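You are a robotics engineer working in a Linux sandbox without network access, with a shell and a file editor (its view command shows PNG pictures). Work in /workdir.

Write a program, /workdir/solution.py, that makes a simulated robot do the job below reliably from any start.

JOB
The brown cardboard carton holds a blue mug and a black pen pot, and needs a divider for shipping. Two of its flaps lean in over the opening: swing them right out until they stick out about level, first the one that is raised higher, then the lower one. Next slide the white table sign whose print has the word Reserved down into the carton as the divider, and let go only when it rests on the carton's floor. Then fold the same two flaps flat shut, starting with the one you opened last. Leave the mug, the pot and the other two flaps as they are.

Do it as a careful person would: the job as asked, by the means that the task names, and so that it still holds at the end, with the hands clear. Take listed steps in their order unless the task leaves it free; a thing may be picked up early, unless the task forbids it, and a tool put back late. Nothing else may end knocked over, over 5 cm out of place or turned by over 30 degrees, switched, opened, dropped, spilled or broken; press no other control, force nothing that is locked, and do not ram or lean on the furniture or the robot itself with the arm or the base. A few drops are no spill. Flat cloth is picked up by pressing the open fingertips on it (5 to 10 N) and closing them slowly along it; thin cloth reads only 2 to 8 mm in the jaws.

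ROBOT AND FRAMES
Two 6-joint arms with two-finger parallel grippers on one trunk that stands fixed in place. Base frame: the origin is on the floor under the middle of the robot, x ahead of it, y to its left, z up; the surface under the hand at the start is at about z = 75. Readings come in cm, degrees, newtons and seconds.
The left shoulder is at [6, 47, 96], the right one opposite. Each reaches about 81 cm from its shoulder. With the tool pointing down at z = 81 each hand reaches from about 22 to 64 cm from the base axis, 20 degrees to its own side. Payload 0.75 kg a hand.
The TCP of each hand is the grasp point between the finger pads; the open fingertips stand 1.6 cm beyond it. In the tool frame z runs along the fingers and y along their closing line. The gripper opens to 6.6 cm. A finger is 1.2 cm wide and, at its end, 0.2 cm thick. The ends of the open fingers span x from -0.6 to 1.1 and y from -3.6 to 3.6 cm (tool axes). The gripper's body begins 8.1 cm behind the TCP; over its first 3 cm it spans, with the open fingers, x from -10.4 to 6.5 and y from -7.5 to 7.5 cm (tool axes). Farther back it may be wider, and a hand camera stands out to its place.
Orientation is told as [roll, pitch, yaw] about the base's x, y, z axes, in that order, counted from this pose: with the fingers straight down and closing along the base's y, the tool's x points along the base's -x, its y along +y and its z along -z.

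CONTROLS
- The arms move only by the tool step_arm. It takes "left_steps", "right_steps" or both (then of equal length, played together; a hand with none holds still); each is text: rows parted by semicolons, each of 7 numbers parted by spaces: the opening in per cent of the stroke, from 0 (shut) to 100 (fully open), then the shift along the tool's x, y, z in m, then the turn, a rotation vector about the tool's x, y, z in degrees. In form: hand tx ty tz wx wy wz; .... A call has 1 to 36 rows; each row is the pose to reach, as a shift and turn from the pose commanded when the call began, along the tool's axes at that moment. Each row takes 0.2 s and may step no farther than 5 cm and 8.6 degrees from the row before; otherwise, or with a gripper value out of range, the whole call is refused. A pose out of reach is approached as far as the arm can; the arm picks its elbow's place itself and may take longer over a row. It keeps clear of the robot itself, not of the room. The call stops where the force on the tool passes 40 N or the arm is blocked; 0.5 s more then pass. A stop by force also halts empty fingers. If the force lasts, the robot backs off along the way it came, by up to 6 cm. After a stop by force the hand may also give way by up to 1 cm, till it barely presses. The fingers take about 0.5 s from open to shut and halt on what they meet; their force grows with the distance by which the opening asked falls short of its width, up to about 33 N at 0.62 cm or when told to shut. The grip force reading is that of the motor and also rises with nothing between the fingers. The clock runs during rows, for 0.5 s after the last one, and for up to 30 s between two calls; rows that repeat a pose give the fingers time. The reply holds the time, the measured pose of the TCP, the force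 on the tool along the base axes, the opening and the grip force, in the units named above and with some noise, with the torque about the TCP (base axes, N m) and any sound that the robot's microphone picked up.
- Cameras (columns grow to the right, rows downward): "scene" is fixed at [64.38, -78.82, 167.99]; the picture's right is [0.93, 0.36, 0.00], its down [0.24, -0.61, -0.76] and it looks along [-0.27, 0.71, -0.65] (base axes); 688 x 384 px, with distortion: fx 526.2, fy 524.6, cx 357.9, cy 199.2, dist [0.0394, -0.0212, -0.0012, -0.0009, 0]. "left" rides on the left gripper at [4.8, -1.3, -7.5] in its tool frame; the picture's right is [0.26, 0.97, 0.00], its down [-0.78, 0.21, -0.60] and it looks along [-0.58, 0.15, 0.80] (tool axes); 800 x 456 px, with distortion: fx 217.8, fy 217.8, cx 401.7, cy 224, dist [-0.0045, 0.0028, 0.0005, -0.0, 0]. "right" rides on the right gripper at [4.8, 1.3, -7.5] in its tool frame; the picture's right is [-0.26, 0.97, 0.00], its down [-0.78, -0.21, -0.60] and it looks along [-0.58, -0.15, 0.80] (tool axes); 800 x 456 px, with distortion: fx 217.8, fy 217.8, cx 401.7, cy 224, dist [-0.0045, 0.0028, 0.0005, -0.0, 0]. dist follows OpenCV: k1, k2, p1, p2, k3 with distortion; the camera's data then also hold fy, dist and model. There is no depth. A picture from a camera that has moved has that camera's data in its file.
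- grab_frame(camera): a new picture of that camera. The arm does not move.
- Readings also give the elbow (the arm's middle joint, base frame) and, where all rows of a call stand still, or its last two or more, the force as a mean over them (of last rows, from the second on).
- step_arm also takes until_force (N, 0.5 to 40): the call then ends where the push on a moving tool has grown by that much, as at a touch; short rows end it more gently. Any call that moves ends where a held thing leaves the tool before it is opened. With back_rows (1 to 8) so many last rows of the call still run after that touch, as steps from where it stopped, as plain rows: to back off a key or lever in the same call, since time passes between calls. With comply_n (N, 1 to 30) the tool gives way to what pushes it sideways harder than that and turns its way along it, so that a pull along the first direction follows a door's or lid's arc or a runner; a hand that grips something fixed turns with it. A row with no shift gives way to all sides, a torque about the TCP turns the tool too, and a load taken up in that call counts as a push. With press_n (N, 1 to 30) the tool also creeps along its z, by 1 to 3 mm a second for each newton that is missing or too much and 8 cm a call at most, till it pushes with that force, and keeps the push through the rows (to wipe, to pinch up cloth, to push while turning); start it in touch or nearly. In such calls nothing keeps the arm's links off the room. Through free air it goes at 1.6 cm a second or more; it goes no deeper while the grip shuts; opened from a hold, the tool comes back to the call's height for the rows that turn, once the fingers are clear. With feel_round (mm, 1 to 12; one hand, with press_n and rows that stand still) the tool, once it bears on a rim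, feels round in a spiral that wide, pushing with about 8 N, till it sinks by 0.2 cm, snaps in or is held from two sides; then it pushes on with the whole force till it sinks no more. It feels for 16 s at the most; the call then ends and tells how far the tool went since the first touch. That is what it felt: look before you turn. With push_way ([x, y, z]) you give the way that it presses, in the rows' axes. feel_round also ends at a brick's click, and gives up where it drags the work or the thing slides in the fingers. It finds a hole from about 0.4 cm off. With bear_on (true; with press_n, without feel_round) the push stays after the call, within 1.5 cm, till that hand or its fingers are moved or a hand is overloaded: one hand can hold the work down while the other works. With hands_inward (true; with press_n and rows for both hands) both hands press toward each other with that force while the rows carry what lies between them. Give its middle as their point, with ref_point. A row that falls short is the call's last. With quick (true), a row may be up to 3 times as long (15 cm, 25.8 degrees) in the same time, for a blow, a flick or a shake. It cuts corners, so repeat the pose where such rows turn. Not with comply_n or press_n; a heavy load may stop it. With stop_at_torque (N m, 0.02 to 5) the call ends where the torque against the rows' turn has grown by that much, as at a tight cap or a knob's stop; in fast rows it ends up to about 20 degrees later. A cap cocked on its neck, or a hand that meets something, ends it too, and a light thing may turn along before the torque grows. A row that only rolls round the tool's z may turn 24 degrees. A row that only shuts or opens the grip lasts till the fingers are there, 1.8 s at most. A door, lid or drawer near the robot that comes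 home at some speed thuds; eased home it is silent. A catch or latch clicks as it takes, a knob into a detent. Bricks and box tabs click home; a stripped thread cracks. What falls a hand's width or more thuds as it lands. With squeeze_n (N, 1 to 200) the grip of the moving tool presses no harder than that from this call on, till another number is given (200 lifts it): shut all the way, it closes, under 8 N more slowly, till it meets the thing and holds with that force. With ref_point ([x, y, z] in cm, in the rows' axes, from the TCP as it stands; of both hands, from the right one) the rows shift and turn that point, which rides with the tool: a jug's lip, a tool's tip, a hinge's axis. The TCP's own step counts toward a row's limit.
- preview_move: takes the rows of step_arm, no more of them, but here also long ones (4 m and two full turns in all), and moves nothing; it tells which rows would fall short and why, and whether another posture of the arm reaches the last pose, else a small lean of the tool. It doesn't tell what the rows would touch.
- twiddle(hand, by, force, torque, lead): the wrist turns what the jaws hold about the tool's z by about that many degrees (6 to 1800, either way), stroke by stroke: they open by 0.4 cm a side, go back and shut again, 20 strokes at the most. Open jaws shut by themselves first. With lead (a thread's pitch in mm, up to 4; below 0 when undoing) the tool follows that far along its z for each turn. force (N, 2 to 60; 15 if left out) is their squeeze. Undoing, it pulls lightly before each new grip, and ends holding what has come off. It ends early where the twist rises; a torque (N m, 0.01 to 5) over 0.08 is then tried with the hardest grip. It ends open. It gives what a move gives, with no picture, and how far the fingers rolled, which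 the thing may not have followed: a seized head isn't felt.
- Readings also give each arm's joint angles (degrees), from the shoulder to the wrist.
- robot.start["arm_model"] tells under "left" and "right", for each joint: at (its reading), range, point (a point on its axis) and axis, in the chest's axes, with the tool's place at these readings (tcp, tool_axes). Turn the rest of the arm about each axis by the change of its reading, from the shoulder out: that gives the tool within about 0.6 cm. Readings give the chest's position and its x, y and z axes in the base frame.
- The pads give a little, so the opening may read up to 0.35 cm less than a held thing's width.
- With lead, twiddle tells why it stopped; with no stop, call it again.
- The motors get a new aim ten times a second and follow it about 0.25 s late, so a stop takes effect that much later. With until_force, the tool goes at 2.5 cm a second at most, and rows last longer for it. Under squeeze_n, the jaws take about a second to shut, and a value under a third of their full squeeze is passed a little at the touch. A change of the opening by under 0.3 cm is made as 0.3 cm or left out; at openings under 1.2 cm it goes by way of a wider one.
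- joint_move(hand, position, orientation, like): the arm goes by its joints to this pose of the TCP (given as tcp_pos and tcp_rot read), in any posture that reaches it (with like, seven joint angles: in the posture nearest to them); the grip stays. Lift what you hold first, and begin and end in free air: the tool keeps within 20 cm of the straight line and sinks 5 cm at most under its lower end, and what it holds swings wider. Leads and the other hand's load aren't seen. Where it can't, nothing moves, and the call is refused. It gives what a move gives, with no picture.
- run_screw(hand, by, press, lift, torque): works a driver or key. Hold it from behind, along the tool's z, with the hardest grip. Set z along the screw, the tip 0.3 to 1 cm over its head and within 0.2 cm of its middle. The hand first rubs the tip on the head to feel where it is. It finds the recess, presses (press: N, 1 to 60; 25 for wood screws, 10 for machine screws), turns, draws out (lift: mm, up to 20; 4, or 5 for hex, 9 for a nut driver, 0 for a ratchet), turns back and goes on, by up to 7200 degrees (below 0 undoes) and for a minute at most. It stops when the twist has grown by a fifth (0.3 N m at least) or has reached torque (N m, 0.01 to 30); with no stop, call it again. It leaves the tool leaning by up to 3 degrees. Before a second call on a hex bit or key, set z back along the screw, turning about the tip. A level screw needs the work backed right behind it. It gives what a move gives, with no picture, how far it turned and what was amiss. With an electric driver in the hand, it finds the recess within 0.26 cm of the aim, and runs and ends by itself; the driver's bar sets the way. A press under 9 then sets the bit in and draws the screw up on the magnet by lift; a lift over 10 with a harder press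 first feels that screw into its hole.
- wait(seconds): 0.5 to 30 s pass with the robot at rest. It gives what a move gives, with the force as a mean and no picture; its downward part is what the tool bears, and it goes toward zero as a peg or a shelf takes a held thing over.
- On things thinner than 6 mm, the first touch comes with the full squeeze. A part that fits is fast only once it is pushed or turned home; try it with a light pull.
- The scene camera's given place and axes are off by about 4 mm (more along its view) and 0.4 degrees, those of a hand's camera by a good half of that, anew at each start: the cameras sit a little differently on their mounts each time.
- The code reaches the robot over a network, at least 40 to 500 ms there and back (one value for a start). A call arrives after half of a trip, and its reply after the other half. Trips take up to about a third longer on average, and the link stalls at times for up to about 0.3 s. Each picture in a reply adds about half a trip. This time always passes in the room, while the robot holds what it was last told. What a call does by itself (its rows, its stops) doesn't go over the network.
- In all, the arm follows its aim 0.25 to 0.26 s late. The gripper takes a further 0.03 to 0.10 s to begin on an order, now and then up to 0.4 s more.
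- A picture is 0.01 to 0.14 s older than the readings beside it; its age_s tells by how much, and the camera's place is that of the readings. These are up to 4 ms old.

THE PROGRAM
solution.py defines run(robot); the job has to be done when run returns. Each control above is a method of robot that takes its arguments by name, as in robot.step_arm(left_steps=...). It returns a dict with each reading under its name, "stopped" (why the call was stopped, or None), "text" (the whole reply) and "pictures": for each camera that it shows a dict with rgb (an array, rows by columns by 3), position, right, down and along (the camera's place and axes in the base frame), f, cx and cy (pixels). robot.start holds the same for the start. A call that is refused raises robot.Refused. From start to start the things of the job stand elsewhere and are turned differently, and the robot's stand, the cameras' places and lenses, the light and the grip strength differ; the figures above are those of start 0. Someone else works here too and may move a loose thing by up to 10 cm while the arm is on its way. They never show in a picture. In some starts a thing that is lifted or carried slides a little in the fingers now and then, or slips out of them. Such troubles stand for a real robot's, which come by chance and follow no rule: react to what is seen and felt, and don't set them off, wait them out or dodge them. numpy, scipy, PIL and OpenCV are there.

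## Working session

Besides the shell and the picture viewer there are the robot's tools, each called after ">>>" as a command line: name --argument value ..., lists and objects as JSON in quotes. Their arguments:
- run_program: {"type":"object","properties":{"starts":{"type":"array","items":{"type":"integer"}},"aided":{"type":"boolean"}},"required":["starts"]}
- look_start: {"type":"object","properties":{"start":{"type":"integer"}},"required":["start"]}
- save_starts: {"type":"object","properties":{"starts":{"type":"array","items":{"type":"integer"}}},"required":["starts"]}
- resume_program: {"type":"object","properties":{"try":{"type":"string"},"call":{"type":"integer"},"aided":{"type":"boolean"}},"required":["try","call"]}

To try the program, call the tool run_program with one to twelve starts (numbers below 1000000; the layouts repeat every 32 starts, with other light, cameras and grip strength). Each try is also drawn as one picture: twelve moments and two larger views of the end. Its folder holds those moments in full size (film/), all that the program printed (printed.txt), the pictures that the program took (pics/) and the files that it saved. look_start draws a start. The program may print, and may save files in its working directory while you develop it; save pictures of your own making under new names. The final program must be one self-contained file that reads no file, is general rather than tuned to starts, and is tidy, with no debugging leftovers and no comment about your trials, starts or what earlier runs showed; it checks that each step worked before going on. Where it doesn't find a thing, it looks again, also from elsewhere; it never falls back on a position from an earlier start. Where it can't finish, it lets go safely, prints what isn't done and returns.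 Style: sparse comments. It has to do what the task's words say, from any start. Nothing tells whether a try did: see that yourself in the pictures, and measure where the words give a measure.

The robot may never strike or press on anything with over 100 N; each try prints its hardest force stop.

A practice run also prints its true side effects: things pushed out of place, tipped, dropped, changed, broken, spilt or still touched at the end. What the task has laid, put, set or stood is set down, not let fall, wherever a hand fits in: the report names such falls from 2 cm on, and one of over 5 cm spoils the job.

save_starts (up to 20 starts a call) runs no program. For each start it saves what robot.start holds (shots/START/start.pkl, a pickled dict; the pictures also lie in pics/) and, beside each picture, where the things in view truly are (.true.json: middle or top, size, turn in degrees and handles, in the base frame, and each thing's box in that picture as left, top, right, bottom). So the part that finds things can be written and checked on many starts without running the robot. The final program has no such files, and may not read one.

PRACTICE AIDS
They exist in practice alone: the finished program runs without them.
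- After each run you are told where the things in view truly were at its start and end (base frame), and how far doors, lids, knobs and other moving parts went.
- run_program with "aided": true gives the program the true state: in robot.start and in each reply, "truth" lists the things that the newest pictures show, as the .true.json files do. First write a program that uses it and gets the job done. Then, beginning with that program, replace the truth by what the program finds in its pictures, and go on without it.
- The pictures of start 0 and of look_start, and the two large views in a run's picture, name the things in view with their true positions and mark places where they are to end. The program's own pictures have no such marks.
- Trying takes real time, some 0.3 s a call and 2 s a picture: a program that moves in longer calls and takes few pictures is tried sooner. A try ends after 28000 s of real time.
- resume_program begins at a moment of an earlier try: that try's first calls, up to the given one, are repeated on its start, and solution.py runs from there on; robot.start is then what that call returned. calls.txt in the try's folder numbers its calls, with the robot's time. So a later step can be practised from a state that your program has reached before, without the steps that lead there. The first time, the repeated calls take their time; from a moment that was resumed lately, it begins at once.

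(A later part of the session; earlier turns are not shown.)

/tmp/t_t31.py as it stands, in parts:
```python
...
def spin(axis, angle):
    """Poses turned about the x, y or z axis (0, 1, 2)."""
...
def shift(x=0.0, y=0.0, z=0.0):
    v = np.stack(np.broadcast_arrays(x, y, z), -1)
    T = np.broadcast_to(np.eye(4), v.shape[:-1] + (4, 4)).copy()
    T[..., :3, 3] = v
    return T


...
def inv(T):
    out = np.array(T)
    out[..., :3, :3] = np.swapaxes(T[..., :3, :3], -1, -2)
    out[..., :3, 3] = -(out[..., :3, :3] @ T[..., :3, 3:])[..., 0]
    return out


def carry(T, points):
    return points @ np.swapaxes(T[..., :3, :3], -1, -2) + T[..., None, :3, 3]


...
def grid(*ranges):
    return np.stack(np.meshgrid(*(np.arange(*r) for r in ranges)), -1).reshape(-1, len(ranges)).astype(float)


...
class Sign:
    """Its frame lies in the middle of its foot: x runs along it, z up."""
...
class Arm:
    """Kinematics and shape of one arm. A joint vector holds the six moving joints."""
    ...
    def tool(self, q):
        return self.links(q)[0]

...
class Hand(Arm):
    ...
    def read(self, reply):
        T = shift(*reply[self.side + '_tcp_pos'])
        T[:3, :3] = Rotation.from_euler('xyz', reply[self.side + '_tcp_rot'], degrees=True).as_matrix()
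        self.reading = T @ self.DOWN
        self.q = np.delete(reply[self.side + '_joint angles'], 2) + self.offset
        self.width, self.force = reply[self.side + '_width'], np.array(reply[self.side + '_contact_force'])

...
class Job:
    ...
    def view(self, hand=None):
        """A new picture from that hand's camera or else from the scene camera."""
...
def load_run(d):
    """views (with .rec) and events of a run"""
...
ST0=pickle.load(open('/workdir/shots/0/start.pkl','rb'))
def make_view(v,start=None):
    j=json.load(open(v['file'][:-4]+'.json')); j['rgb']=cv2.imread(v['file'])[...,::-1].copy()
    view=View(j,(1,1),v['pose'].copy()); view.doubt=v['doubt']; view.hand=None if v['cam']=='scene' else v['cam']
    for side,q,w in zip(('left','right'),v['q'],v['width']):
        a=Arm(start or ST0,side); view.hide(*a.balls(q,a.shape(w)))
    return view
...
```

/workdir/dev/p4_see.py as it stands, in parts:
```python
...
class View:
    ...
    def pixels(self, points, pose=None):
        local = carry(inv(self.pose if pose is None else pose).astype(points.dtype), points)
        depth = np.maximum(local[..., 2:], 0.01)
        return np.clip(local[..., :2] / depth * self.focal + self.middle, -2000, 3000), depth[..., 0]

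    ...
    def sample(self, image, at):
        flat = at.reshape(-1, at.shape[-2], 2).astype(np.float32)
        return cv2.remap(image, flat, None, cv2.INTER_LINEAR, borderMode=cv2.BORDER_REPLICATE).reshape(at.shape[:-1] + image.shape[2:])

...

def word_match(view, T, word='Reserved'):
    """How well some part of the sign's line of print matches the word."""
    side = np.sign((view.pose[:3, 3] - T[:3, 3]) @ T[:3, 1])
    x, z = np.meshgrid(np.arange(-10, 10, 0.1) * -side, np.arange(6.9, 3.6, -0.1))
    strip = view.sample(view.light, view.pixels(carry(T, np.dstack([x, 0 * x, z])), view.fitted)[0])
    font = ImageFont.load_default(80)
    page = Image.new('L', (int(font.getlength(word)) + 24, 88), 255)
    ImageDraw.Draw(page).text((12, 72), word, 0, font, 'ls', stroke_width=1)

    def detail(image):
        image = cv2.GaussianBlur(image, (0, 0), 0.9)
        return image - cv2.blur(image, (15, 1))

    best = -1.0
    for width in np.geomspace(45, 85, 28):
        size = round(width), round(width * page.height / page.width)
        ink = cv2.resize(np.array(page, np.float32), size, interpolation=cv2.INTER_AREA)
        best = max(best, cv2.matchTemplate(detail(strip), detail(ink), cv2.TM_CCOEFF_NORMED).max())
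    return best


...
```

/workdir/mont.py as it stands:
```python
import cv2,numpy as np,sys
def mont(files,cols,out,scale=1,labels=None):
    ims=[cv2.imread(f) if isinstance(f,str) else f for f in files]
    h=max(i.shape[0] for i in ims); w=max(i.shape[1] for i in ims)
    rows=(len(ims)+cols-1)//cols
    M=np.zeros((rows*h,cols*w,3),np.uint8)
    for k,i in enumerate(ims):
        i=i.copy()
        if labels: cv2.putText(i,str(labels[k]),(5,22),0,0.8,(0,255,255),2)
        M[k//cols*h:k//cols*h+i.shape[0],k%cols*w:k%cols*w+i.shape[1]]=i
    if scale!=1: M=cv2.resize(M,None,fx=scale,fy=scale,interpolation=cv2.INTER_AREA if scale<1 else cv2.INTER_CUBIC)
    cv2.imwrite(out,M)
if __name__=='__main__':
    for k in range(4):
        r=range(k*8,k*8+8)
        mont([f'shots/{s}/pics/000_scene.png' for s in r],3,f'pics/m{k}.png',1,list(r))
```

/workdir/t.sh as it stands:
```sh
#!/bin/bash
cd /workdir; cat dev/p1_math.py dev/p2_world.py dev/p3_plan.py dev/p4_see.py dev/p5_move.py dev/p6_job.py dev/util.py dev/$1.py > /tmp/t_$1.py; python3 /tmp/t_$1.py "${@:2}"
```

View /workdir/pics/x.png

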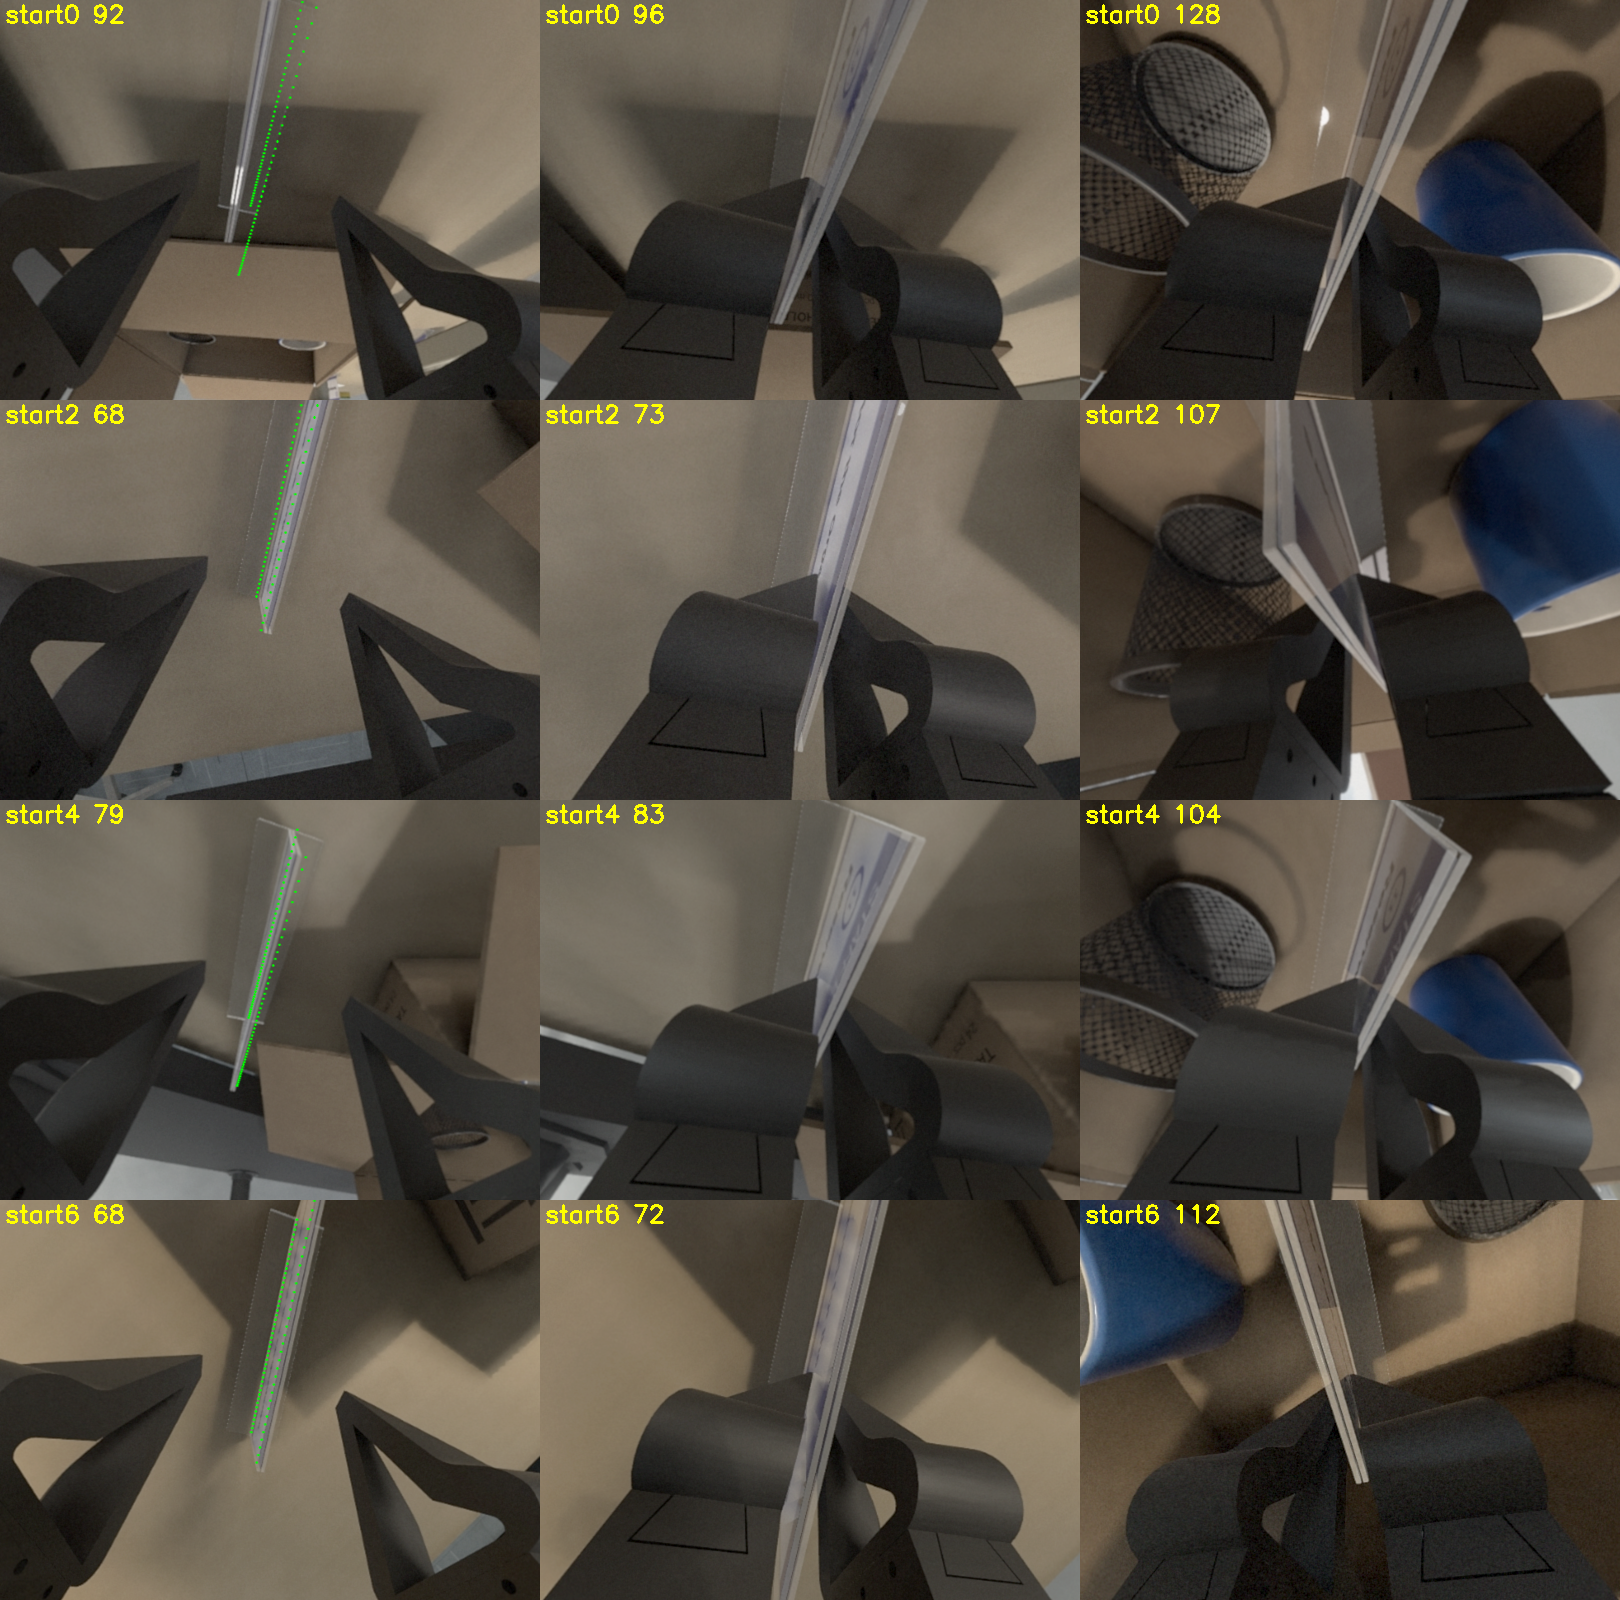

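```bash
cd /workdir && python3 - <<'P'
s=open('dev/p4_see.py').read()
s=s.replace('''def word_match(''','''def edge_aside(view, T, along):
    """Seen from above, how far beside its place the sign's top edge runs near that point, and how clearly."""
    x = np.clip(along, -6, 6) + np.linspace(-3.5, 3.5, 15)
    X = grid((-3, 3.01, 0.1), (-0.15, 0.16, 0.05))
    y = X[:, :1] + X[:, 1:] * (x - along) + np.array([-0.15, 0, 0.15, -1.3, 1.3])[:, None, None]
    at = view.pixels(carry(T, np.stack(np.broadcast_arrays(x, y, Sign.HEIGHT), -1)))[0]
    pale = view.sample(0.5 * view.light - view.warmth, at)
    clear = np.percentile(pale[:3].mean(0) - pale[3:].max(0), 35, axis=1)
    return X[clear.argmax(), 0], clear.max()


def word_match(''',1)
open('dev/p4_see.py','w').write(s)
P
cat > dev/t32.py <<'P'
for d in ['010_start%d'%s for s in (0,2,3,4,5,6)]:
    V,E=load_run(d)
    g=[e for e in E if e['name']=='grasp'][0]['n']
    v=[v for v in V if v['n']<g and v['cam']!='scene'][-1]; view=make_view(v)
    a=Arm(ST0,v['cam']); T=a.tool(v['q'][v['cam']=='right'])@shift(z=6); along=(inv(v['sign'])@T)[0,3]
    print(d,'along %.1f'%along,[ '%.1f/%.2f'%edge_aside(view,v['sign']@S,along) for S in (shift(),shift(y=2),shift(y=5),shift(y=-5),shift(y=8),shift(y=-8),spin(2,30))])
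P
./t.sh t32
```

```text
010_start0 along 2.0 ['1.5/0.50', '-0.5/0.50', '-3.0/0.04', '2.5/-0.03', '0.8/0.03', '-0.3/-0.03', '0.1/-0.05']
010_start2 along 6.2 ['-0.1/0.48', '-2.1/0.48', '-1.6/-0.00', '-0.7/0.00', '2.1/-0.00', '2.3/0.00', '1.5/0.01']
010_start3 along 7.9 ['-0.4/0.32', '-2.4/0.32', '2.6/0.00', '1.4/0.00', '-0.4/0.00', '0.8/-0.00', '2.1/0.00']
010_start4 along 4.1 ['0.6/0.37', '-1.4/0.37', '1.7/-0.00', '2.5/0.00', '-1.3/-0.00', '-1.1/-0.02', '3.0/-0.01']
010_start5 along 6.1 ['1.0/0.58', '-1.0/0.58', '-0.4/0.02', '-1.4/-0.00', '-3.0/0.01', '1.6/-0.00', '-0.4/-0.03']
010_start6 along 4.0 ['-0.1/0.54', '-2.1/0.54', '2.5/-0.01', '-3.0/-0.02', '-0.5/-0.01', '-2.2/-0.02', '2.2/-0.01']
```

```bash
cd /workdir && wc -l dev/p*.py dev/dbg.py dev/util.py && cat dev/p1_math.py dev/p2_world.py
```

```text
  119 dev/p1_math.py
  167 dev/p2_world.py
  292 dev/p3_plan.py
  322 dev/p4_see.py
  126 dev/p5_move.py
  391 dev/p6_job.py
   77 dev/dbg.py
   55 dev/util.py
 1549 total
"""Open a carton's two leaning flaps, stand the Reserved sign in it as a divider, and shut them again.

Lengths are in cm and angles in degrees. A pose is a 4 x 4 matrix in the base frame.
"""
import cv2
import numpy as np
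from PIL import Image, ImageDraw, ImageFont
from scipy.optimize import least_squares
from scipy.spatial.transform import Rotation

TABLE = 75.0
UP = np.array([0.0, 0.0, 1.0])


class Trouble(Exception):
    """A step could not be done."""


class Setback(Trouble):
    """Something went amiss that another look and another attempt may put right."""


# ---------------------------------------------------------------- geometry

def spin(axis, angle):
    """Poses turned about the x, y or z axis (0, 1, 2)."""
    a = np.radians(angle)
    i, j = (axis + 1) % 3, (axis + 2) % 3
    T = np.broadcast_to(np.eye(4), np.shape(a) + (4, 4)).copy()
    T[..., i, i] = T[..., j, j] = np.cos(a)
    T[..., j, i] = np.sin(a)
    T[..., i, j] = -T[..., j, i]
    return T


def shift(x=0.0, y=0.0, z=0.0):
    v = np.stack(np.broadcast_arrays(x, y, z), -1)
    T = np.broadcast_to(np.eye(4), v.shape[:-1] + (4, 4)).copy()
    T[..., :3, 3] = v
    return T


def twist(v):
    """Pose from a shift and a rotation vector."""
    T = shift(*v[:3])
    T[:3, :3] = Rotation.from_rotvec(v[3:], degrees=True).as_matrix()
    return T


def untwist(T):
    return np.r_[T[:3, 3], Rotation.from_matrix(T[:3, :3]).as_rotvec(degrees=True)]


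def inv(T):
    out = np.array(T)
    out[..., :3, :3] = np.swapaxes(T[..., :3, :3], -1, -2)
    out[..., :3, 3] = -(out[..., :3, :3] @ T[..., :3, 3:])[..., 0]
    return out


def carry(T, points):
    return points @ np.swapaxes(T[..., :3, :3], -1, -2) + T[..., None, :3, 3]


def apart(A, B):
    """Distance and angle between two poses."""
    v = untwist(inv(A) @ B)
    return np.linalg.norm(v[:3]), np.linalg.norm(v[3:])


def on_desk(X):
    return shift(X[..., 0], X[..., 1], TABLE) @ spin(2, X[..., 2])


def grid(*ranges):
    return np.stack(np.meshgrid(*(np.arange(*r) for r in ranges)), -1).reshape(-1, len(ranges)).astype(float)


def lack(value, wanted):
    return np.maximum(wanted - value, 0.0)


def block(lo, hi, T=np.eye(4), padding=0.0):
    """A solid: the inverse of its middle's pose, its half sizes and a rounded padding."""
    lo, hi = np.minimum(lo, hi), np.maximum(lo, hi)
    return inv(T @ shift(*(lo + hi) / 2)).astype(np.float32), ((hi - lo) / 2).astype(np.float32), float(padding)


def distance(points, solids):
    """Distance from points to the nearest solid, negative inside."""
    flat = np.ascontiguousarray(points.reshape(-1, 3).T, np.float32)
    best = np.full(flat.shape[1], 99.0, np.float32)
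    for T, half, padding in solids:
        d = np.abs(T[:3, :3] @ flat + T[:3, 3:]) - half[:, None]
        inside = np.minimum(np.maximum(np.maximum(d[0], d[1]), d[2]), 0)
        d = np.maximum(d, 0) ** 2
        best = np.minimum(best, np.sqrt(d[0] + d[1] + d[2]) + inside - padding)
    return best.reshape(points.shape[:-1])


def minimise(cost, lo, hi, size=100, rounds=60, seeds=(), seed=0):
    """Differential evolution; cost takes one candidate a row."""
    rng = np.random.default_rng(seed)
    lo, hi = np.asarray(lo, float), np.asarray(hi, float)
    X = np.vstack([np.reshape(seeds, (-1, len(lo))), rng.uniform(lo, hi, (size, len(lo)))])
    C = cost(X)
    keep = np.argsort(C)[:size]
    X, C = X[keep], C[keep]
    for _ in range(rounds):
        elite = X[np.argsort(C)[rng.integers(size // 6, size=size)]]
        a, b = rng.integers(size, size=(2, size))
        trial = X + rng.uniform(0.35, 0.9, (size, 1)) * (elite - X + X[a] - X[b])
        trial = np.clip(np.where(rng.random(X.shape) < 0.9, trial, X), lo, hi)
        tried = cost(trial)
        better = tried < C
        X[better], C[better] = trial[better], tried[better]
    return X[C.argmin()], C.min()


# ---------------------------------------------------------------- the things

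class Carton:
    """Its y runs across the two side flaps (0, 1), its x to the upright (2) and the hanging (3) end flap.

    A flap's angle is 0 upright, 90 level outward and -90 shut.
    """
    HALF_X, HALF_Y, HEIGHT, FLOOR, CARD = 14.3, 14.5, 14.0, 0.4, 0.3
    # per flap: way out, hinge's distance from the middle, hinge's height, half width, length
    FLAPS = [(-90, 14.4, 13.5, 13.9, 13.7), (90, 14.4, 13.5, 13.9, 13.7),
             (0, 14.2, 14.0, 14.5, 15.2), (180, 14.1, 14.0, 14.5, 12.9)]

    def __init__(self, x, y, yaw, *angles):
        self.state = np.array([x, y, yaw, *angles], float)
        self.pose = shift(x, y, TABLE) @ spin(2, yaw)
        self.angles = self.state[3:]

    def with_flap(self, i, angle):
        state = self.state.copy()
        state[3 + i] = angle
        return Carton(*state)

    def flap(self, i, angle=None):
        """Flap's frame: x is the way it opens, y its hinge, z runs to its free edge."""
        way, out, high = self.FLAPS[i][:3]
        return self.pose @ spin(2, way) @ shift(out, 0, high) @ spin(1, self.angles[i] if angle is None else angle)

    def flap_solid(self, i):
        half, length = self.FLAPS[i][3:]
        return block([-self.CARD / 2, -half, 0], [self.CARD / 2, half, length], self.flap(i))

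    def faces(self, without=None):
        """Flaps and walls, each flat along its own x."""
        out = [self.flap_solid(i) for i in range(4) if i != without]
        for way, far, high, half, _ in self.FLAPS:
            out.append(block([far - self.CARD / 2, -half - 0.2, 0], [far + self.CARD / 2, half + 0.2, high],
                             self.pose @ spin(2, way)))
        return out

    def solids(self, without=None):
        out = self.faces(without)
        out.append(block([5.5, -3.5, 0], [13.5, 3.5, 10.2], self.pose))
        out.append(block([-5.6, -3.5, 0], [-13.5, 3.5, 10.0], self.pose))
        out.append(block([-8.8, 0, 0], [-10.2, 7.8, 9.0], self.pose))
        return out


class Sign:
    """Its frame lies in the middle of its foot: x runs along it, z up."""
    HALF, FOOT, HEIGHT = 10.0, 2.5, 10.8
    BANDS = (0.6, 1.6, 9.0, 10.6)
    BALLS = np.array([[x, y, z, 0.3] for x in (-9.8, -5, 0, 5, 9.8)
                      for y, z in ((-2.3, 0.2), (2.3, 0.2), (0, 3.5), (0, 7), (0, 10.6))])

    @classmethod
    def solids(cls, T):
        return [block([-cls.HALF, -0.3, 0], [cls.HALF, 0.3, cls.HEIGHT], T),
                block([-cls.HALF, -cls.FOOT, 0], [cls.HALF, cls.FOOT, 0.4], T)]

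    @classmethod
    def grip(cls, along, depth, slant, turned):
        """Tool pose in the sign's frame for a grip on its top edge."""
        return shift(along, 0, cls.HEIGHT - depth) @ spin(1, slant + 180) @ spin(2, 180.0 * np.round(turned))


class Desk:
    """Two screens stand along the desk's middle; the frame lies under the round shelf between them."""
    SCREENS, TOP, RAIL, SHELF, RADIUS, HALF = [(50.5, 124), (-13.5, -86)], 33.0, 12.5, 14.5, 9.3, 60.0

    def __init__(self, x, y, yaw):
        self.pose = shift(x, y, TABLE) @ spin(2, yaw)

    def faces(self):
        return [block([-1, a, self.RAIL], [1, b, self.TOP], self.pose) for a, b in self.SCREENS]

    def solids(self):
        out = [block([-2.5, a - 4 * np.sign(a), 0], [2.5, b, self.TOP], self.pose) for a, b in self.SCREENS]
        out += [block([-9.6, -3.9, 12], [9.6, 3.9, self.SHELF], self.pose @ spin(2, turn)) for turn in (0, 45, 90, 135)]
        out.append(block([-6, -4, 14], [6, 4, 17.5], self.pose, 1.5))
        return out + [block([-2, 6, 0], [2, 11, 12], self.pose), block([-self.HALF - 30, -200, -9], [self.HALF, 200, 0], self.pose)]


STAND = [block([-25, -62, 70], [18, 62, 84]), block([-24, -4, 80], [-17, 4, 190]),
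         block([-10, 39, 80], [13, 55, 93]), block([-10, -39, 80], [13, -55, 93])]


# ---------------------------------------------------------------- the arms

class Arm:
    """Kinematics and shape of one arm. A joint vector holds the six moving joints."""
    CROOK, OPEN = 11.23, 6.6
    # balls (x, y, z, radius) in the tool frame
    FINGER = np.array([[0.2, 0.2, 1.1, 0.55], [0.1, 0.55, -0.4, 1.0], [-0.8, 0.9, -2.2, 1.1], [0.8, 0.9, -2.2, 1.1],
                       [-1.4, 1.45, -4.3, 1.45], [1.4, 1.45, -4.3, 1.45]])
    RIDGES = np.array([[x, y, -7.7] for x in (-2.8, 2.6) for y in (-2.6, 2.6)])   # of the shut fingers, from their tip
    BODY = np.array([[0, y, -8.4, 2.3] for y in (-6, -3, 0, 3, 6)] + [
        [5.0, 0, -7.7, 2.0], [-8.6, 0, -11, 3.3], [-4.5, 0, -12, 2.2], [-1, 0, -11.5, 3.2],
        [0, 0, -15.5, 3.2], [0, 0, -20, 3.8]])

    def __init__(self, start, side):
        model = start['arm_model'][side]
        points = np.array(model['point'] + [model['tcp']]) @ np.array(start['chest axes']) + start['chest position']
        self.side = side
        self.mirror = -1.0 if side == 'left' else 1.0
        self.shoulder = points[1]
        self.upper, self.fore, self.hand = np.linalg.norm(np.diff(points[[1, 3, 5, 7]], axis=0), axis=1)
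        self.lo, self.hi = np.array(model['range'])[[0, 1, 3, 4, 5, 6]].T + [[8], [-8]]
        # one branch only: elbow up, wrist bent and away from its singular pose
        self.lo[2], self.hi[2], self.lo[4], self.hi[4] = self.CROOK + 12, 155, 12, 120

    def links(self, q):
        """Tool poses, elbows and wrists."""
        q, m = np.asarray(q, float), self.mirror
        base = shift(*self.shoulder) @ spin(2, m * q[..., 0])
        elbow = base @ spin(1, q[..., 1] + self.CROOK - 90) @ shift(self.upper)
        wrist = elbow @ spin(1, q[..., 2] - self.CROOK) @ shift(self.fore)
        tool = wrist @ spin(0, m * q[..., 3]) @ spin(1, q[..., 4]) @ spin(0, m * q[..., 5])
        return tool @ (shift(self.hand) @ spin(1, 90)), elbow[..., :3, 3], wrist[..., :3, 3]

    def tool(self, q):
        return self.links(q)[0]

    def solve(self, T):
        """Joints for tool poses, and the reach left over."""
        v = T[..., :3, 3] - self.hand * T[..., :3, 2] - self.shoulder
        d, a, b = np.linalg.norm(v, axis=-1), self.upper, self.fore
        bend = np.arccos(np.clip((d * d - a * a - b * b) / (2 * a * b), -1, 1))
        yaw = np.arctan2(v[..., 1], v[..., 0])
        rise = np.arcsin(v[..., 2] / d) + np.arctan2(b * np.sin(bend), a + b * np.cos(bend))
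        W = spin(1, np.degrees(rise - bend)) @ spin(2, -np.degrees(yaw)) @ T @ spin(1, -90)
        q = np.stack([self.mirror * yaw, np.pi / 2 - rise, bend,
                      self.mirror * np.arctan2(W[..., 1, 0], -W[..., 2, 0]),
                      np.arccos(np.clip(W[..., 0, 0], -1, 1)),
                      self.mirror * np.arctan2(W[..., 0, 1], W[..., 0, 2])], -1)
        return np.degrees(q) + [0, -self.CROOK, self.CROOK, 0, 0, 0], a + b - d

    def stretch(self, q):
        """How far the wrist is out from the upright axis through the shoulder."""
        return self.upper * np.sin(np.radians(q[..., 1] + self.CROOK)) + self.fore * np.sin(np.radians(q[..., 1] + q[..., 2]))

    def strain(self, q, spare=9.0):
        """Penalty for poses near the ends of the reach or of a joint's range."""
        beyond = (lack(q, self.lo + [6, 6, -99, 6, 6, 6]) + lack(self.hi - 6, q)).sum(-1)
        return (0.3 * lack(spare, 3.0) ** 2 + 40 * lack(spare, 0.8) + 0.05 * beyond ** 2
                + 0.3 * lack(self.stretch(q), 14) ** 2)

    def shape(self, width=0.0, held=None):
        """Balls that make up the hand, with the sign if it is held at that pose in the tool frame."""
        balls = [(self.FINGER + [0, width / 2, 0, 0]) * [1, s, 1, 1] for s in (1, -1)] + [self.BODY]
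        if held is not None:
            balls.append(np.c_[carry(held, Sign.BALLS[:, :3]), Sign.BALLS[:, 3]])
        return np.vstack(balls)

    def balls(self, q, shape):
        """Middles and radii of balls that cover the hand and the links."""
        T, elbow, wrist = self.links(q)
        part = np.linspace(0, 0.83, 6)[:, None]
        fore = elbow[..., None, :] + part * (wrist - elbow)[..., None, :]
        upper = self.shoulder + part[3:] * (elbow - self.shoulder)[..., None, :]
        radii = np.r_[shape[:, 3], 4.5, 3.5, 3.2, 3.2, 4.0, 4.0, 3.5, 3.5, 3.5]
        return np.concatenate([carry(T, shape[:, :3]), fore, upper], -2), radii

    def clearance(self, q, shape, solids):
        middles, radii = self.balls(q, shape)
        return (distance(middles, solids) - radii).min(-1)
```

```bash
cd /workdir && cat dev/p3_plan.py
```

```text
# ---------------------------------------------------------------- planning

def crowding(gap, wanted=3.5):
    return 0.4 * lack(gap, wanted) ** 2 + 15 * lack(gap, 1.3)


def leaning(arm, at, lean, sway, roll):
    """Tool attitudes at these places, counted from straight down as seen from the shoulder."""
    heading = np.degrees(np.arctan2(at[..., 1] - arm.shoulder[1], at[..., 0] - arm.shoulder[0]))
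    return spin(2, heading) @ spin(1, -lean) @ spin(0, sway) @ spin(1, 180) @ spin(2, roll)


def plan_stroke(arm, finger, carton, i, goal, room, seed=0):
    """Joint path along which the hand swings flap i to the goal angle, and its cost.

    Finger 0 pushes with the shut hand, 1 or -1 with that finger of the open hand. The fingertip stays
    well inside the flap's edges; where, and how the tool leans, varies smoothly over the swing.
    The first and last poses stand off from the flap.
    """
    half, length = Carton.FLAPS[i][3:]
    begin = carton.angles[i]
    way = np.sign(goal - begin)
    shape, solids = arm.shape(Arm.OPEN * abs(finger)), carton.solids(without=i) + room
    slab = [block([-0.15, -half, 0], [0.15, half, length])]
    tip = np.array([0.2, finger * Arm.OPEN / 2, 1.6])
    ridges = np.array([[x, y, -6.1] for x in (-2.8, 2.6) for y in ((0.4 * finger, 2.6 * finger) if finger else (-2.6, 2.6))])
    pushing = np.r_[[finger >= 0] * 6, [finger <= 0] * 6, [False] * (len(shape) - 3)]

    def poses(X, steps):
        t = np.linspace(0, 1, steps)[:, None]
        flap = carton.flap(i, begin + t[:, 0] * (goal - begin))
        knots = np.hstack([(1 - t) ** 2, 2 * t * (1 - t), t ** 2]) @ X.reshape(-1, 3, 5)
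        along, radius, lean, sway, roll = np.moveaxis(knots, -1, 0)
        at = (flap @ shift(0, along, radius))[..., :3, 3]
        T = leaning(arm, at, lean, sway, roll)
        x, y, z = np.moveaxis(ridges @ np.swapaxes(T[..., :3, :3], -1, -2) @ flap[:, :3, :3], -1, 0)

        def overlap(grown):
            side = (half + grown - np.sign(y) * along[..., None]) / (np.abs(y) + 1e-6)
            end = (length + grown - radius[..., None]) / np.maximum(z, 1e-6)
            return np.maximum(way * x * np.minimum(np.minimum(side, end), 1), 0).max(-1)

        T[..., :3, 3] = at - T[..., :3, :3] @ tip - way * (overlap(0) + 0.15)[..., None] * flap[:, :3, 0]
        order = np.r_[0, :steps, steps - 1]
        T, flap = T[:, order], flap[order]
        for end in (0, -1):
            T[:, end, :3, 3] -= way * 2.2 * flap[end, :3, 0]
        return T, flap, radius, (overlap(0.5) - overlap(-1.5)) / 2

    def cost(X):
        T, flap, radius, slope = poses(X, 4 + int(abs(goal - begin) / 18))
        q, spare = arm.solve(T)
        middles, radii = arm.balls(q, shape)
        others = (distance(middles, solids) - radii).min(-1)
        own = distance(carry(inv(flap), middles), slab) - radii
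        each = arm.strain(q, spare) + crowding(others) + crowding(own[..., ~pushing].min(-1), 2.6)
        touch = 2 * lack(0.3, slope) ** 2 + 20 * lack(1.3, slope) + 0.04 * lack(radius, 10) ** 2
        return (each.mean(-1) + each.max(-1) + touch.mean(-1) + touch.max(-1) + 0.1 * lack(radius[:, -1], 10) ** 2
                + lack(own[:, 0, pushing].min(-1), 1.8) ** 2 + 2e-4 * (np.diff(q, axis=1) ** 2).sum((1, 2)))

    lo, hi = [-half + 2.5, 5, -45, -90, -180], [half - 2.5, length - 2.5, 100, 90, 180]
    steady = np.tile(np.random.default_rng(seed).uniform(lo, hi, (1500, 5)), 3)
    best, least = minimise(cost, lo * 3, hi * 3, 80, 70, steady, seed)
    return arm.solve(poses(best[None], 25)[0][0])[0], least


def plan_swing(arms, carton, i, goal, room):
    """The longest good stroke toward the goal: arm, finger, joint path and the angle it ends at."""
    begin, found = carton.angles[i], []
    parts = max(1, min(6, round(abs(goal - begin) / 25)))
    for share in np.arange(parts, 0, -1) / parts:
        end = begin + share * (goal - begin)
        middle = carton.flap(i, (begin + end) / 2)[:3, 3]
        for finger in (0, 1, -1):
            for arm in sorted(arms, key=lambda arm: np.linalg.norm(middle - arm.shoulder)):
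                if np.linalg.norm(middle - arm.shoulder) > 88:
                    continue
                path, cost = plan_stroke(arm, finger, carton, i, end, room)
                found.append((cost + 0.3 * abs(finger) + 3 * (1 - share) + (share < 1), arm, finger, path, end))
                best = min(found, key=lambda option: option[0])
                if best[0] < 1.2 + 3 * (1 - share) + (share < 1):
                    return best
    if not found:
        raise Trouble('the flap is out of reach')
    return best


def room_needed(carton, goal, room, sign):
    """The least shift along the carton's y after which both flaps swing out freely."""
    face = grid((0, 1), (-13.9, 14, 13.9 / 5), (4.7, 13.8, 3))
    swept = np.vstack([carry(carton.flap(i, np.linspace(0, goal + 5, 9)), face) for i in (0, 1)]).reshape(-1, 3)
    fars = np.arange(-14, 14.1, 0.5)
    moves = fars[:, None, None] * carton.pose[:3, 1]
    flaps = distance(swept + moves, room).min(1)
    body = distance(carry(sign, Sign.BALLS[:, :3]) - moves, carton.solids()).min(1)
    cost = 0.1 * np.abs(fars) + (fars != 0) + 3 * lack(flaps, 1.2) + 20 * lack(body, min(body[fars == 0][0], 2.0))
    return fars[cost.argmin()]


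def plan_push(arm, carton, far, by_edge, room):
    """Joint path along which the shut hand slides the carton along its y, and its cost.

    The hand pushes on the wall at the back, or squarely on the free edge of the leaning flap in front.
    """
    back, shape, fingers = int(far < 0), arm.shape(), 2 * len(Arm.FINGER)
    frame, others = carton.flap(back, 0), carton.faces()[:4]
    pushed = block([0.15, -Carton.HALF_X, 0], [-2 * Carton.HALF_Y, Carton.HALF_X, -Carton.HEIGHT], frame)
    if by_edge:
        frame = carton.flap(1 - back) @ shift(z=Carton.FLAPS[1 - back][4]) @ spin(1, 90) @ spin(2, 180)
        pushed, others = carton.flap_solid(1 - back), carton.solids(without=1 - back)
    travel = np.r_[-1.5, np.linspace(0, abs(far), 5), abs(far) - 1.5] * np.sign(far)

    def poses(X):
        at = (frame @ shift(*X[:, :3].T))[:, :3, 3]
        T = leaning(arm, at, *X[:, 3:].T)
        T[:, :3, 3] = at - 1.6 * T[:, :3, 2]
        return shift(*travel * carton.pose[:3, 1:2]) @ T[:, None]

    def cost(X):
        T = poses(X)
        q, spare = arm.solve(T)
        middles, radii = arm.balls(q, shape)
        own, rest = (distance(middles[:, 1], solids) - radii for solids in ([pushed], others))
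        total = (arm.strain(q, spare) + crowding((distance(middles, room) - radii).min(-1), 2.5)).max(-1)
        if by_edge:
            x, _, z = np.moveaxis(Arm.RIDGES @ np.swapaxes(T[:, 1, :3, :3], 1, 2) @ frame[:3, :3], -1, 0)
            total += (np.degrees(np.arctan2(x, z)).min(-1) / 8) ** 2
        return (total + 30 * np.abs(own[:, :fingers].min(-1)) + crowding(rest[:, :fingers].min(-1) + 1.0, 2.5)
                + crowding(np.minimum(own, rest)[:, fingers:].min(-1)) + (X[:, 1] / 6) ** 2 + 0.2 * (X[:, 2] + 4.5) ** 2)

    lo, hi = [-2, -11.5, -9, -45, -90, -180], [6, 11.5, -2.5, 100, 90, 180]
    best, least = minimise(cost, lo, hi, 120, 120, np.random.default_rng(0).uniform(lo, hi, (5000, 6)))
    return arm.solve(poses(best[None])[0])[0], least


def plan_transit(arm, a, b, shape, solids, seed=0):
    """Joint path from a to b that keeps clear of the solids, and the clearance along it."""
    t = (1 - np.cos(np.linspace(0, np.pi, 32)))[:, None] / 2
    bulge = np.hstack([6.75 * t * (1 - t) ** 2, 6.75 * t * t * (1 - t), np.sqrt(t) * (1 - t) ** 4, np.sqrt(1 - t) * t ** 4])
    lo, hi = np.minimum(arm.lo, np.minimum(a, b)), np.maximum(arm.hi, np.maximum(a, b))

    def paths(X):
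        return np.clip(a + t * (b - a) + bulge @ X.reshape(-1, 4, 6), lo, hi)

    def cost(X):
        q = paths(X)
        middles, radii = arm.balls(q, shape)
        gap = (distance(middles, solids) - radii).min(-1)
        steps = np.linalg.norm(np.diff(middles[:, :, 0], axis=1), axis=-1)
        near = crowding(gap[:, 1:-1] - 0.15 * steps[:, 1:], 5.0) + 0.5 * lack(arm.stretch(q[:, 1:-1]), 13) ** 2
        return near.mean(-1) + 0.3 * near.max(-1) + 0.01 * steps.sum(-1) + 2e-4 * (np.diff(q, axis=1) ** 2).sum((1, 2))

    span = np.tile([40, 50, 50, 50, 50, 40], 4)
    rng = np.random.default_rng(seed)
    seeds = np.vstack([np.zeros(24), rng.uniform(-1, 1, (200, 24)) * span * rng.uniform(0, 0.7, (200, 1))])
    best, _ = minimise(cost, -span, span, 50, 45, seeds, seed)
    path = paths(best[None])[0]
    return path, arm.clearance(path, shape, solids)


def plan_look(arm, points, far, normal, slant, faces, solids, earlier=(), seed=0):
    """Joints from which the hand's camera sees the points past its fingers, and a cost.

    The camera should be about that far away, within a range of angles from a surface's normal,
    and apart from its earlier places.
    """
    shape, middle = arm.shape(), points.mean(0)

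    def cost(q):
        T = arm.tool(q)
        camera = T @ arm.mount
        eye = camera[:, :3, 3]
        x, y, z = np.moveaxis(carry(inv(camera), points), -1, 0)
        x, y = x / np.maximum(z, 1), y / np.maximum(z, 1)
        out = np.minimum(4 * (lack(1.3, np.abs(x)) + lack(y, -0.9) + lack(-0.3, y)), 1) + 0.1 * np.abs(y + 0.6)
        out = np.maximum(np.minimum(out, 2), ~in_sight(points, eye[:, None], faces))
        away = np.linalg.norm(eye - middle, axis=1)
        angle = np.degrees(np.arccos(np.abs((eye - middle) @ normal) / away))
        total = (5 * out.mean(1) + 3 * np.log(away / far) ** 2 + ((angle - np.clip(angle, *slant)) / 22) ** 2
                 + arm.strain(q, arm.solve(T)[1] - 2) + crowding(arm.clearance(q, shape, solids), 7.0)
                 + 2e-5 * ((q - arm.goal) ** 2).sum(1))
        return total + sum(1.5 * lack(np.linalg.norm(eye - place, axis=1) / far, 0.6) for place in earlier)

    lo, hi = np.maximum(arm.lo, [-70, -80, 0, -95, 25, -180]), np.minimum(arm.hi, [100, 90, 180, 95, 180, 180])
    return minimise(cost, lo, hi, 60, 50, np.random.default_rng(seed).uniform(lo, hi, (3000, 6)), seed)


def pose_cost(arm, T, shape, solids):
    q, spare = arm.solve(T)
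    return arm.strain(q, spare) + crowding(arm.clearance(q, shape, solids), 3.0)


def hand_gap(A, a, B, b):
    """Least gap between two sets of balls carried by the poses A and B."""
    between = carry(A, a[:, :3])[..., :, None, :] - carry(B, b[:, :3])[..., None, :, :]
    return (np.linalg.norm(between, axis=-1) - a[:, 3, None] - b[:, 3]).min((-1, -2))


def places(carton, count):
    """Poses for the sign between the mug and the pot, with a cost for being off the ideal."""
    rng = np.random.default_rng(0)
    off = rng.uniform(-1, 1, (count, 4)) * np.linspace(0, 1, count)[:, None] ** 0.5 * [1.5, 2.0, 20, 9]
    off = np.vstack([off, off])
    T = (carton.pose @ shift(off[:, 0], off[:, 1], Carton.FLOOR + Sign.FOOT * np.sin(np.radians(np.abs(off[:, 3]))))
         @ spin(2, off[:, 2] + np.repeat([90, -90], count)) @ spin(0, off[:, 3]))
    gap = (distance(carry(T, Sign.BALLS[:, :3]), carton.solids()) - Sign.BALLS[:, 3]).min(-1)
    return T, ((off / [1.2, 1.5, 9, 3.5]) ** 2).sum(-1) + 2 * lack(gap, 2.6) ** 2


def place_costs(arm, grips, carton, room, count):
    """For each grip, the best place for the sign and its cost."""
    T, off = places(carton, count)
    tools = T @ grips[:, None]
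    cost = off + sum(arm.strain(*arm.solve(shift(0, 0, up) @ tools)) for up in (-0.5, 3))
    good = cost < cost.min(1, keepdims=True) + 12
    good &= cost < cost.min() + 60
    cost[~good] = 1e3
    q = arm.solve(tools[good])[0]
    cost[good] += crowding(arm.clearance(q, arm.shape(2.0), carton.solids() + room), 3.0)
    return T[cost.argmin(1)], cost.min(1)


def way_out(sign, carton):
    """The short level shift after which the sign can be lifted past the flaps."""
    heading, far = np.meshgrid(np.radians(np.arange(0, 360, 15)), np.arange(0, 22, 1.5))
    moves = np.stack([far * np.cos(heading), far * np.sin(heading), 0 * far], -1).reshape(-1, 1, 1, 3)
    points, solids = carry(sign, Sign.BALLS[:, :3]), carton.solids()
    sliding = distance(points + moves * np.linspace(0, 1, 6)[:, None, None], solids).min(-1)
    rising = distance(points + moves + UP * np.arange(0, 16, 2)[:, None, None], solids).min((1, 2))
    cost = 0.1 * far.ravel() + lack(rising, 3.0) ** 2 + 3 * lack(sliding.min(1), min(sliding[0, 0], 2.0))
    return shift(*moves[cost.argmin(), 0, 0])


def all_grips(arm):
    """Grips on the sign's top edge, and what speaks against each."""
    along, depth, slant, turned = np.reshape(np.meshgrid(
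        np.linspace(-8, 8, 9), [2.0, 3.2], np.linspace(-50, 50, 11), [0, 1]), (4, -1))
    grips = Sign.grip(along, depth, slant, turned)
    gap = (distance(carry(grips, Arm.BODY[:, :3]), Sign.solids(np.eye(4))) - Arm.BODY[:, 3]).min(-1)
    cost = (along / 6) ** 2 + (slant / 45) ** 2 + 0.3 * (3.2 - depth) + 2 * lack(gap, 1.8) ** 2
    return grips[gap > 0.8], cost[gap > 0.8]


def pick_costs(arm, grips, sign, carton, room):
    out, solids, shape = way_out(sign, carton), carton.solids() + room, arm.shape(Arm.OPEN)
    tools = sign @ grips
    return (pose_cost(arm, tools, shape, solids) + pose_cost(arm, tools @ shift(0, 0, -6), shape, solids)
            + arm.strain(*arm.solve(shift(0, 0, 3) @ out @ tools)))


def plan_sign(arms, sign, carton, room):
    """Which arm picks the sign up and by which grip, and which one sets it down."""
    grips, own = all_grips(arms[0])
    pick = [own + pick_costs(arm, grips, sign, carton, room) for arm in arms]
    place = [place_costs(arm, grips, carton, room, 120)[1] for arm in arms]
    gap = np.array([hand_gap(grip, arms[0].shape(), grips, arms[0].shape(Arm.OPEN)) for grip in grips])
    options = []
    for a, arm in enumerate(arms):
        direct = pick[a] + place[a]
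        options.append((direct.min(), arm, grips[direct.argmin()], arm, None))
        passed = 4 + pick[a][:, None] + own + place[1 - a] + crowding(gap, 4.0)
        first, second = np.unravel_index(passed.argmin(), passed.shape)
        options.append((passed.min(), arm, grips[first], arms[1 - a], grips[second]))
    return min(options, key=lambda option: option[0])


def plan_handover(giver, held, taker, grip, solids, desk):
    """Pose of the sign at which both hands reach their grips, and its cost."""
    holding, opened = giver.shape(0, held), taker.shape(Arm.OPEN)

    def pose(X):
        return shift(*X[:, :3].T) @ spin(2, X[:, 3]) @ spin(1, X[:, 4]) @ spin(0, X[:, 5])

    def cost(X):
        T = pose(X)
        total = ((X[:, 4:] / [25, 12]) ** 2).sum(-1) + 0.03 * (X[:, 2] - TABLE)
        total += 0.02 * lack(carry(T, Sign.BALLS[:, :3])[..., 0].min(-1), desk.pose[0, 3] - Desk.HALF + 5) ** 2
        clouds = []
        for arm, tool, shape in ((giver, T @ inv(held), holding), (taker, T @ grip, opened),
                                 (taker, T @ grip @ shift(0, 0, -7), opened)):
            q, spare = arm.solve(tool)
            middles, radii = arm.balls(q, shape)
            total += arm.strain(q, spare - 2) + crowding((distance(middles, solids) - radii).min(-1), 5.0)
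            clouds.append((middles[:, -9:], radii[-9:]))
        (a, ra), (b, rb) = clouds[:2]
        return total + crowding((np.linalg.norm(a[:, :, None] - b[:, None], axis=-1) - ra[:, None] - rb).min((1, 2)), 6)

    lo, hi = [22, -35, TABLE + 4, -200, -40, -30], [65, 35, 125, 200, 40, 30]
    best, least = minimise(cost, lo, hi, 100, 50, np.random.default_rng(0).uniform(lo, hi, (1500, 6)))
    return pose(best[None])[0], least
```

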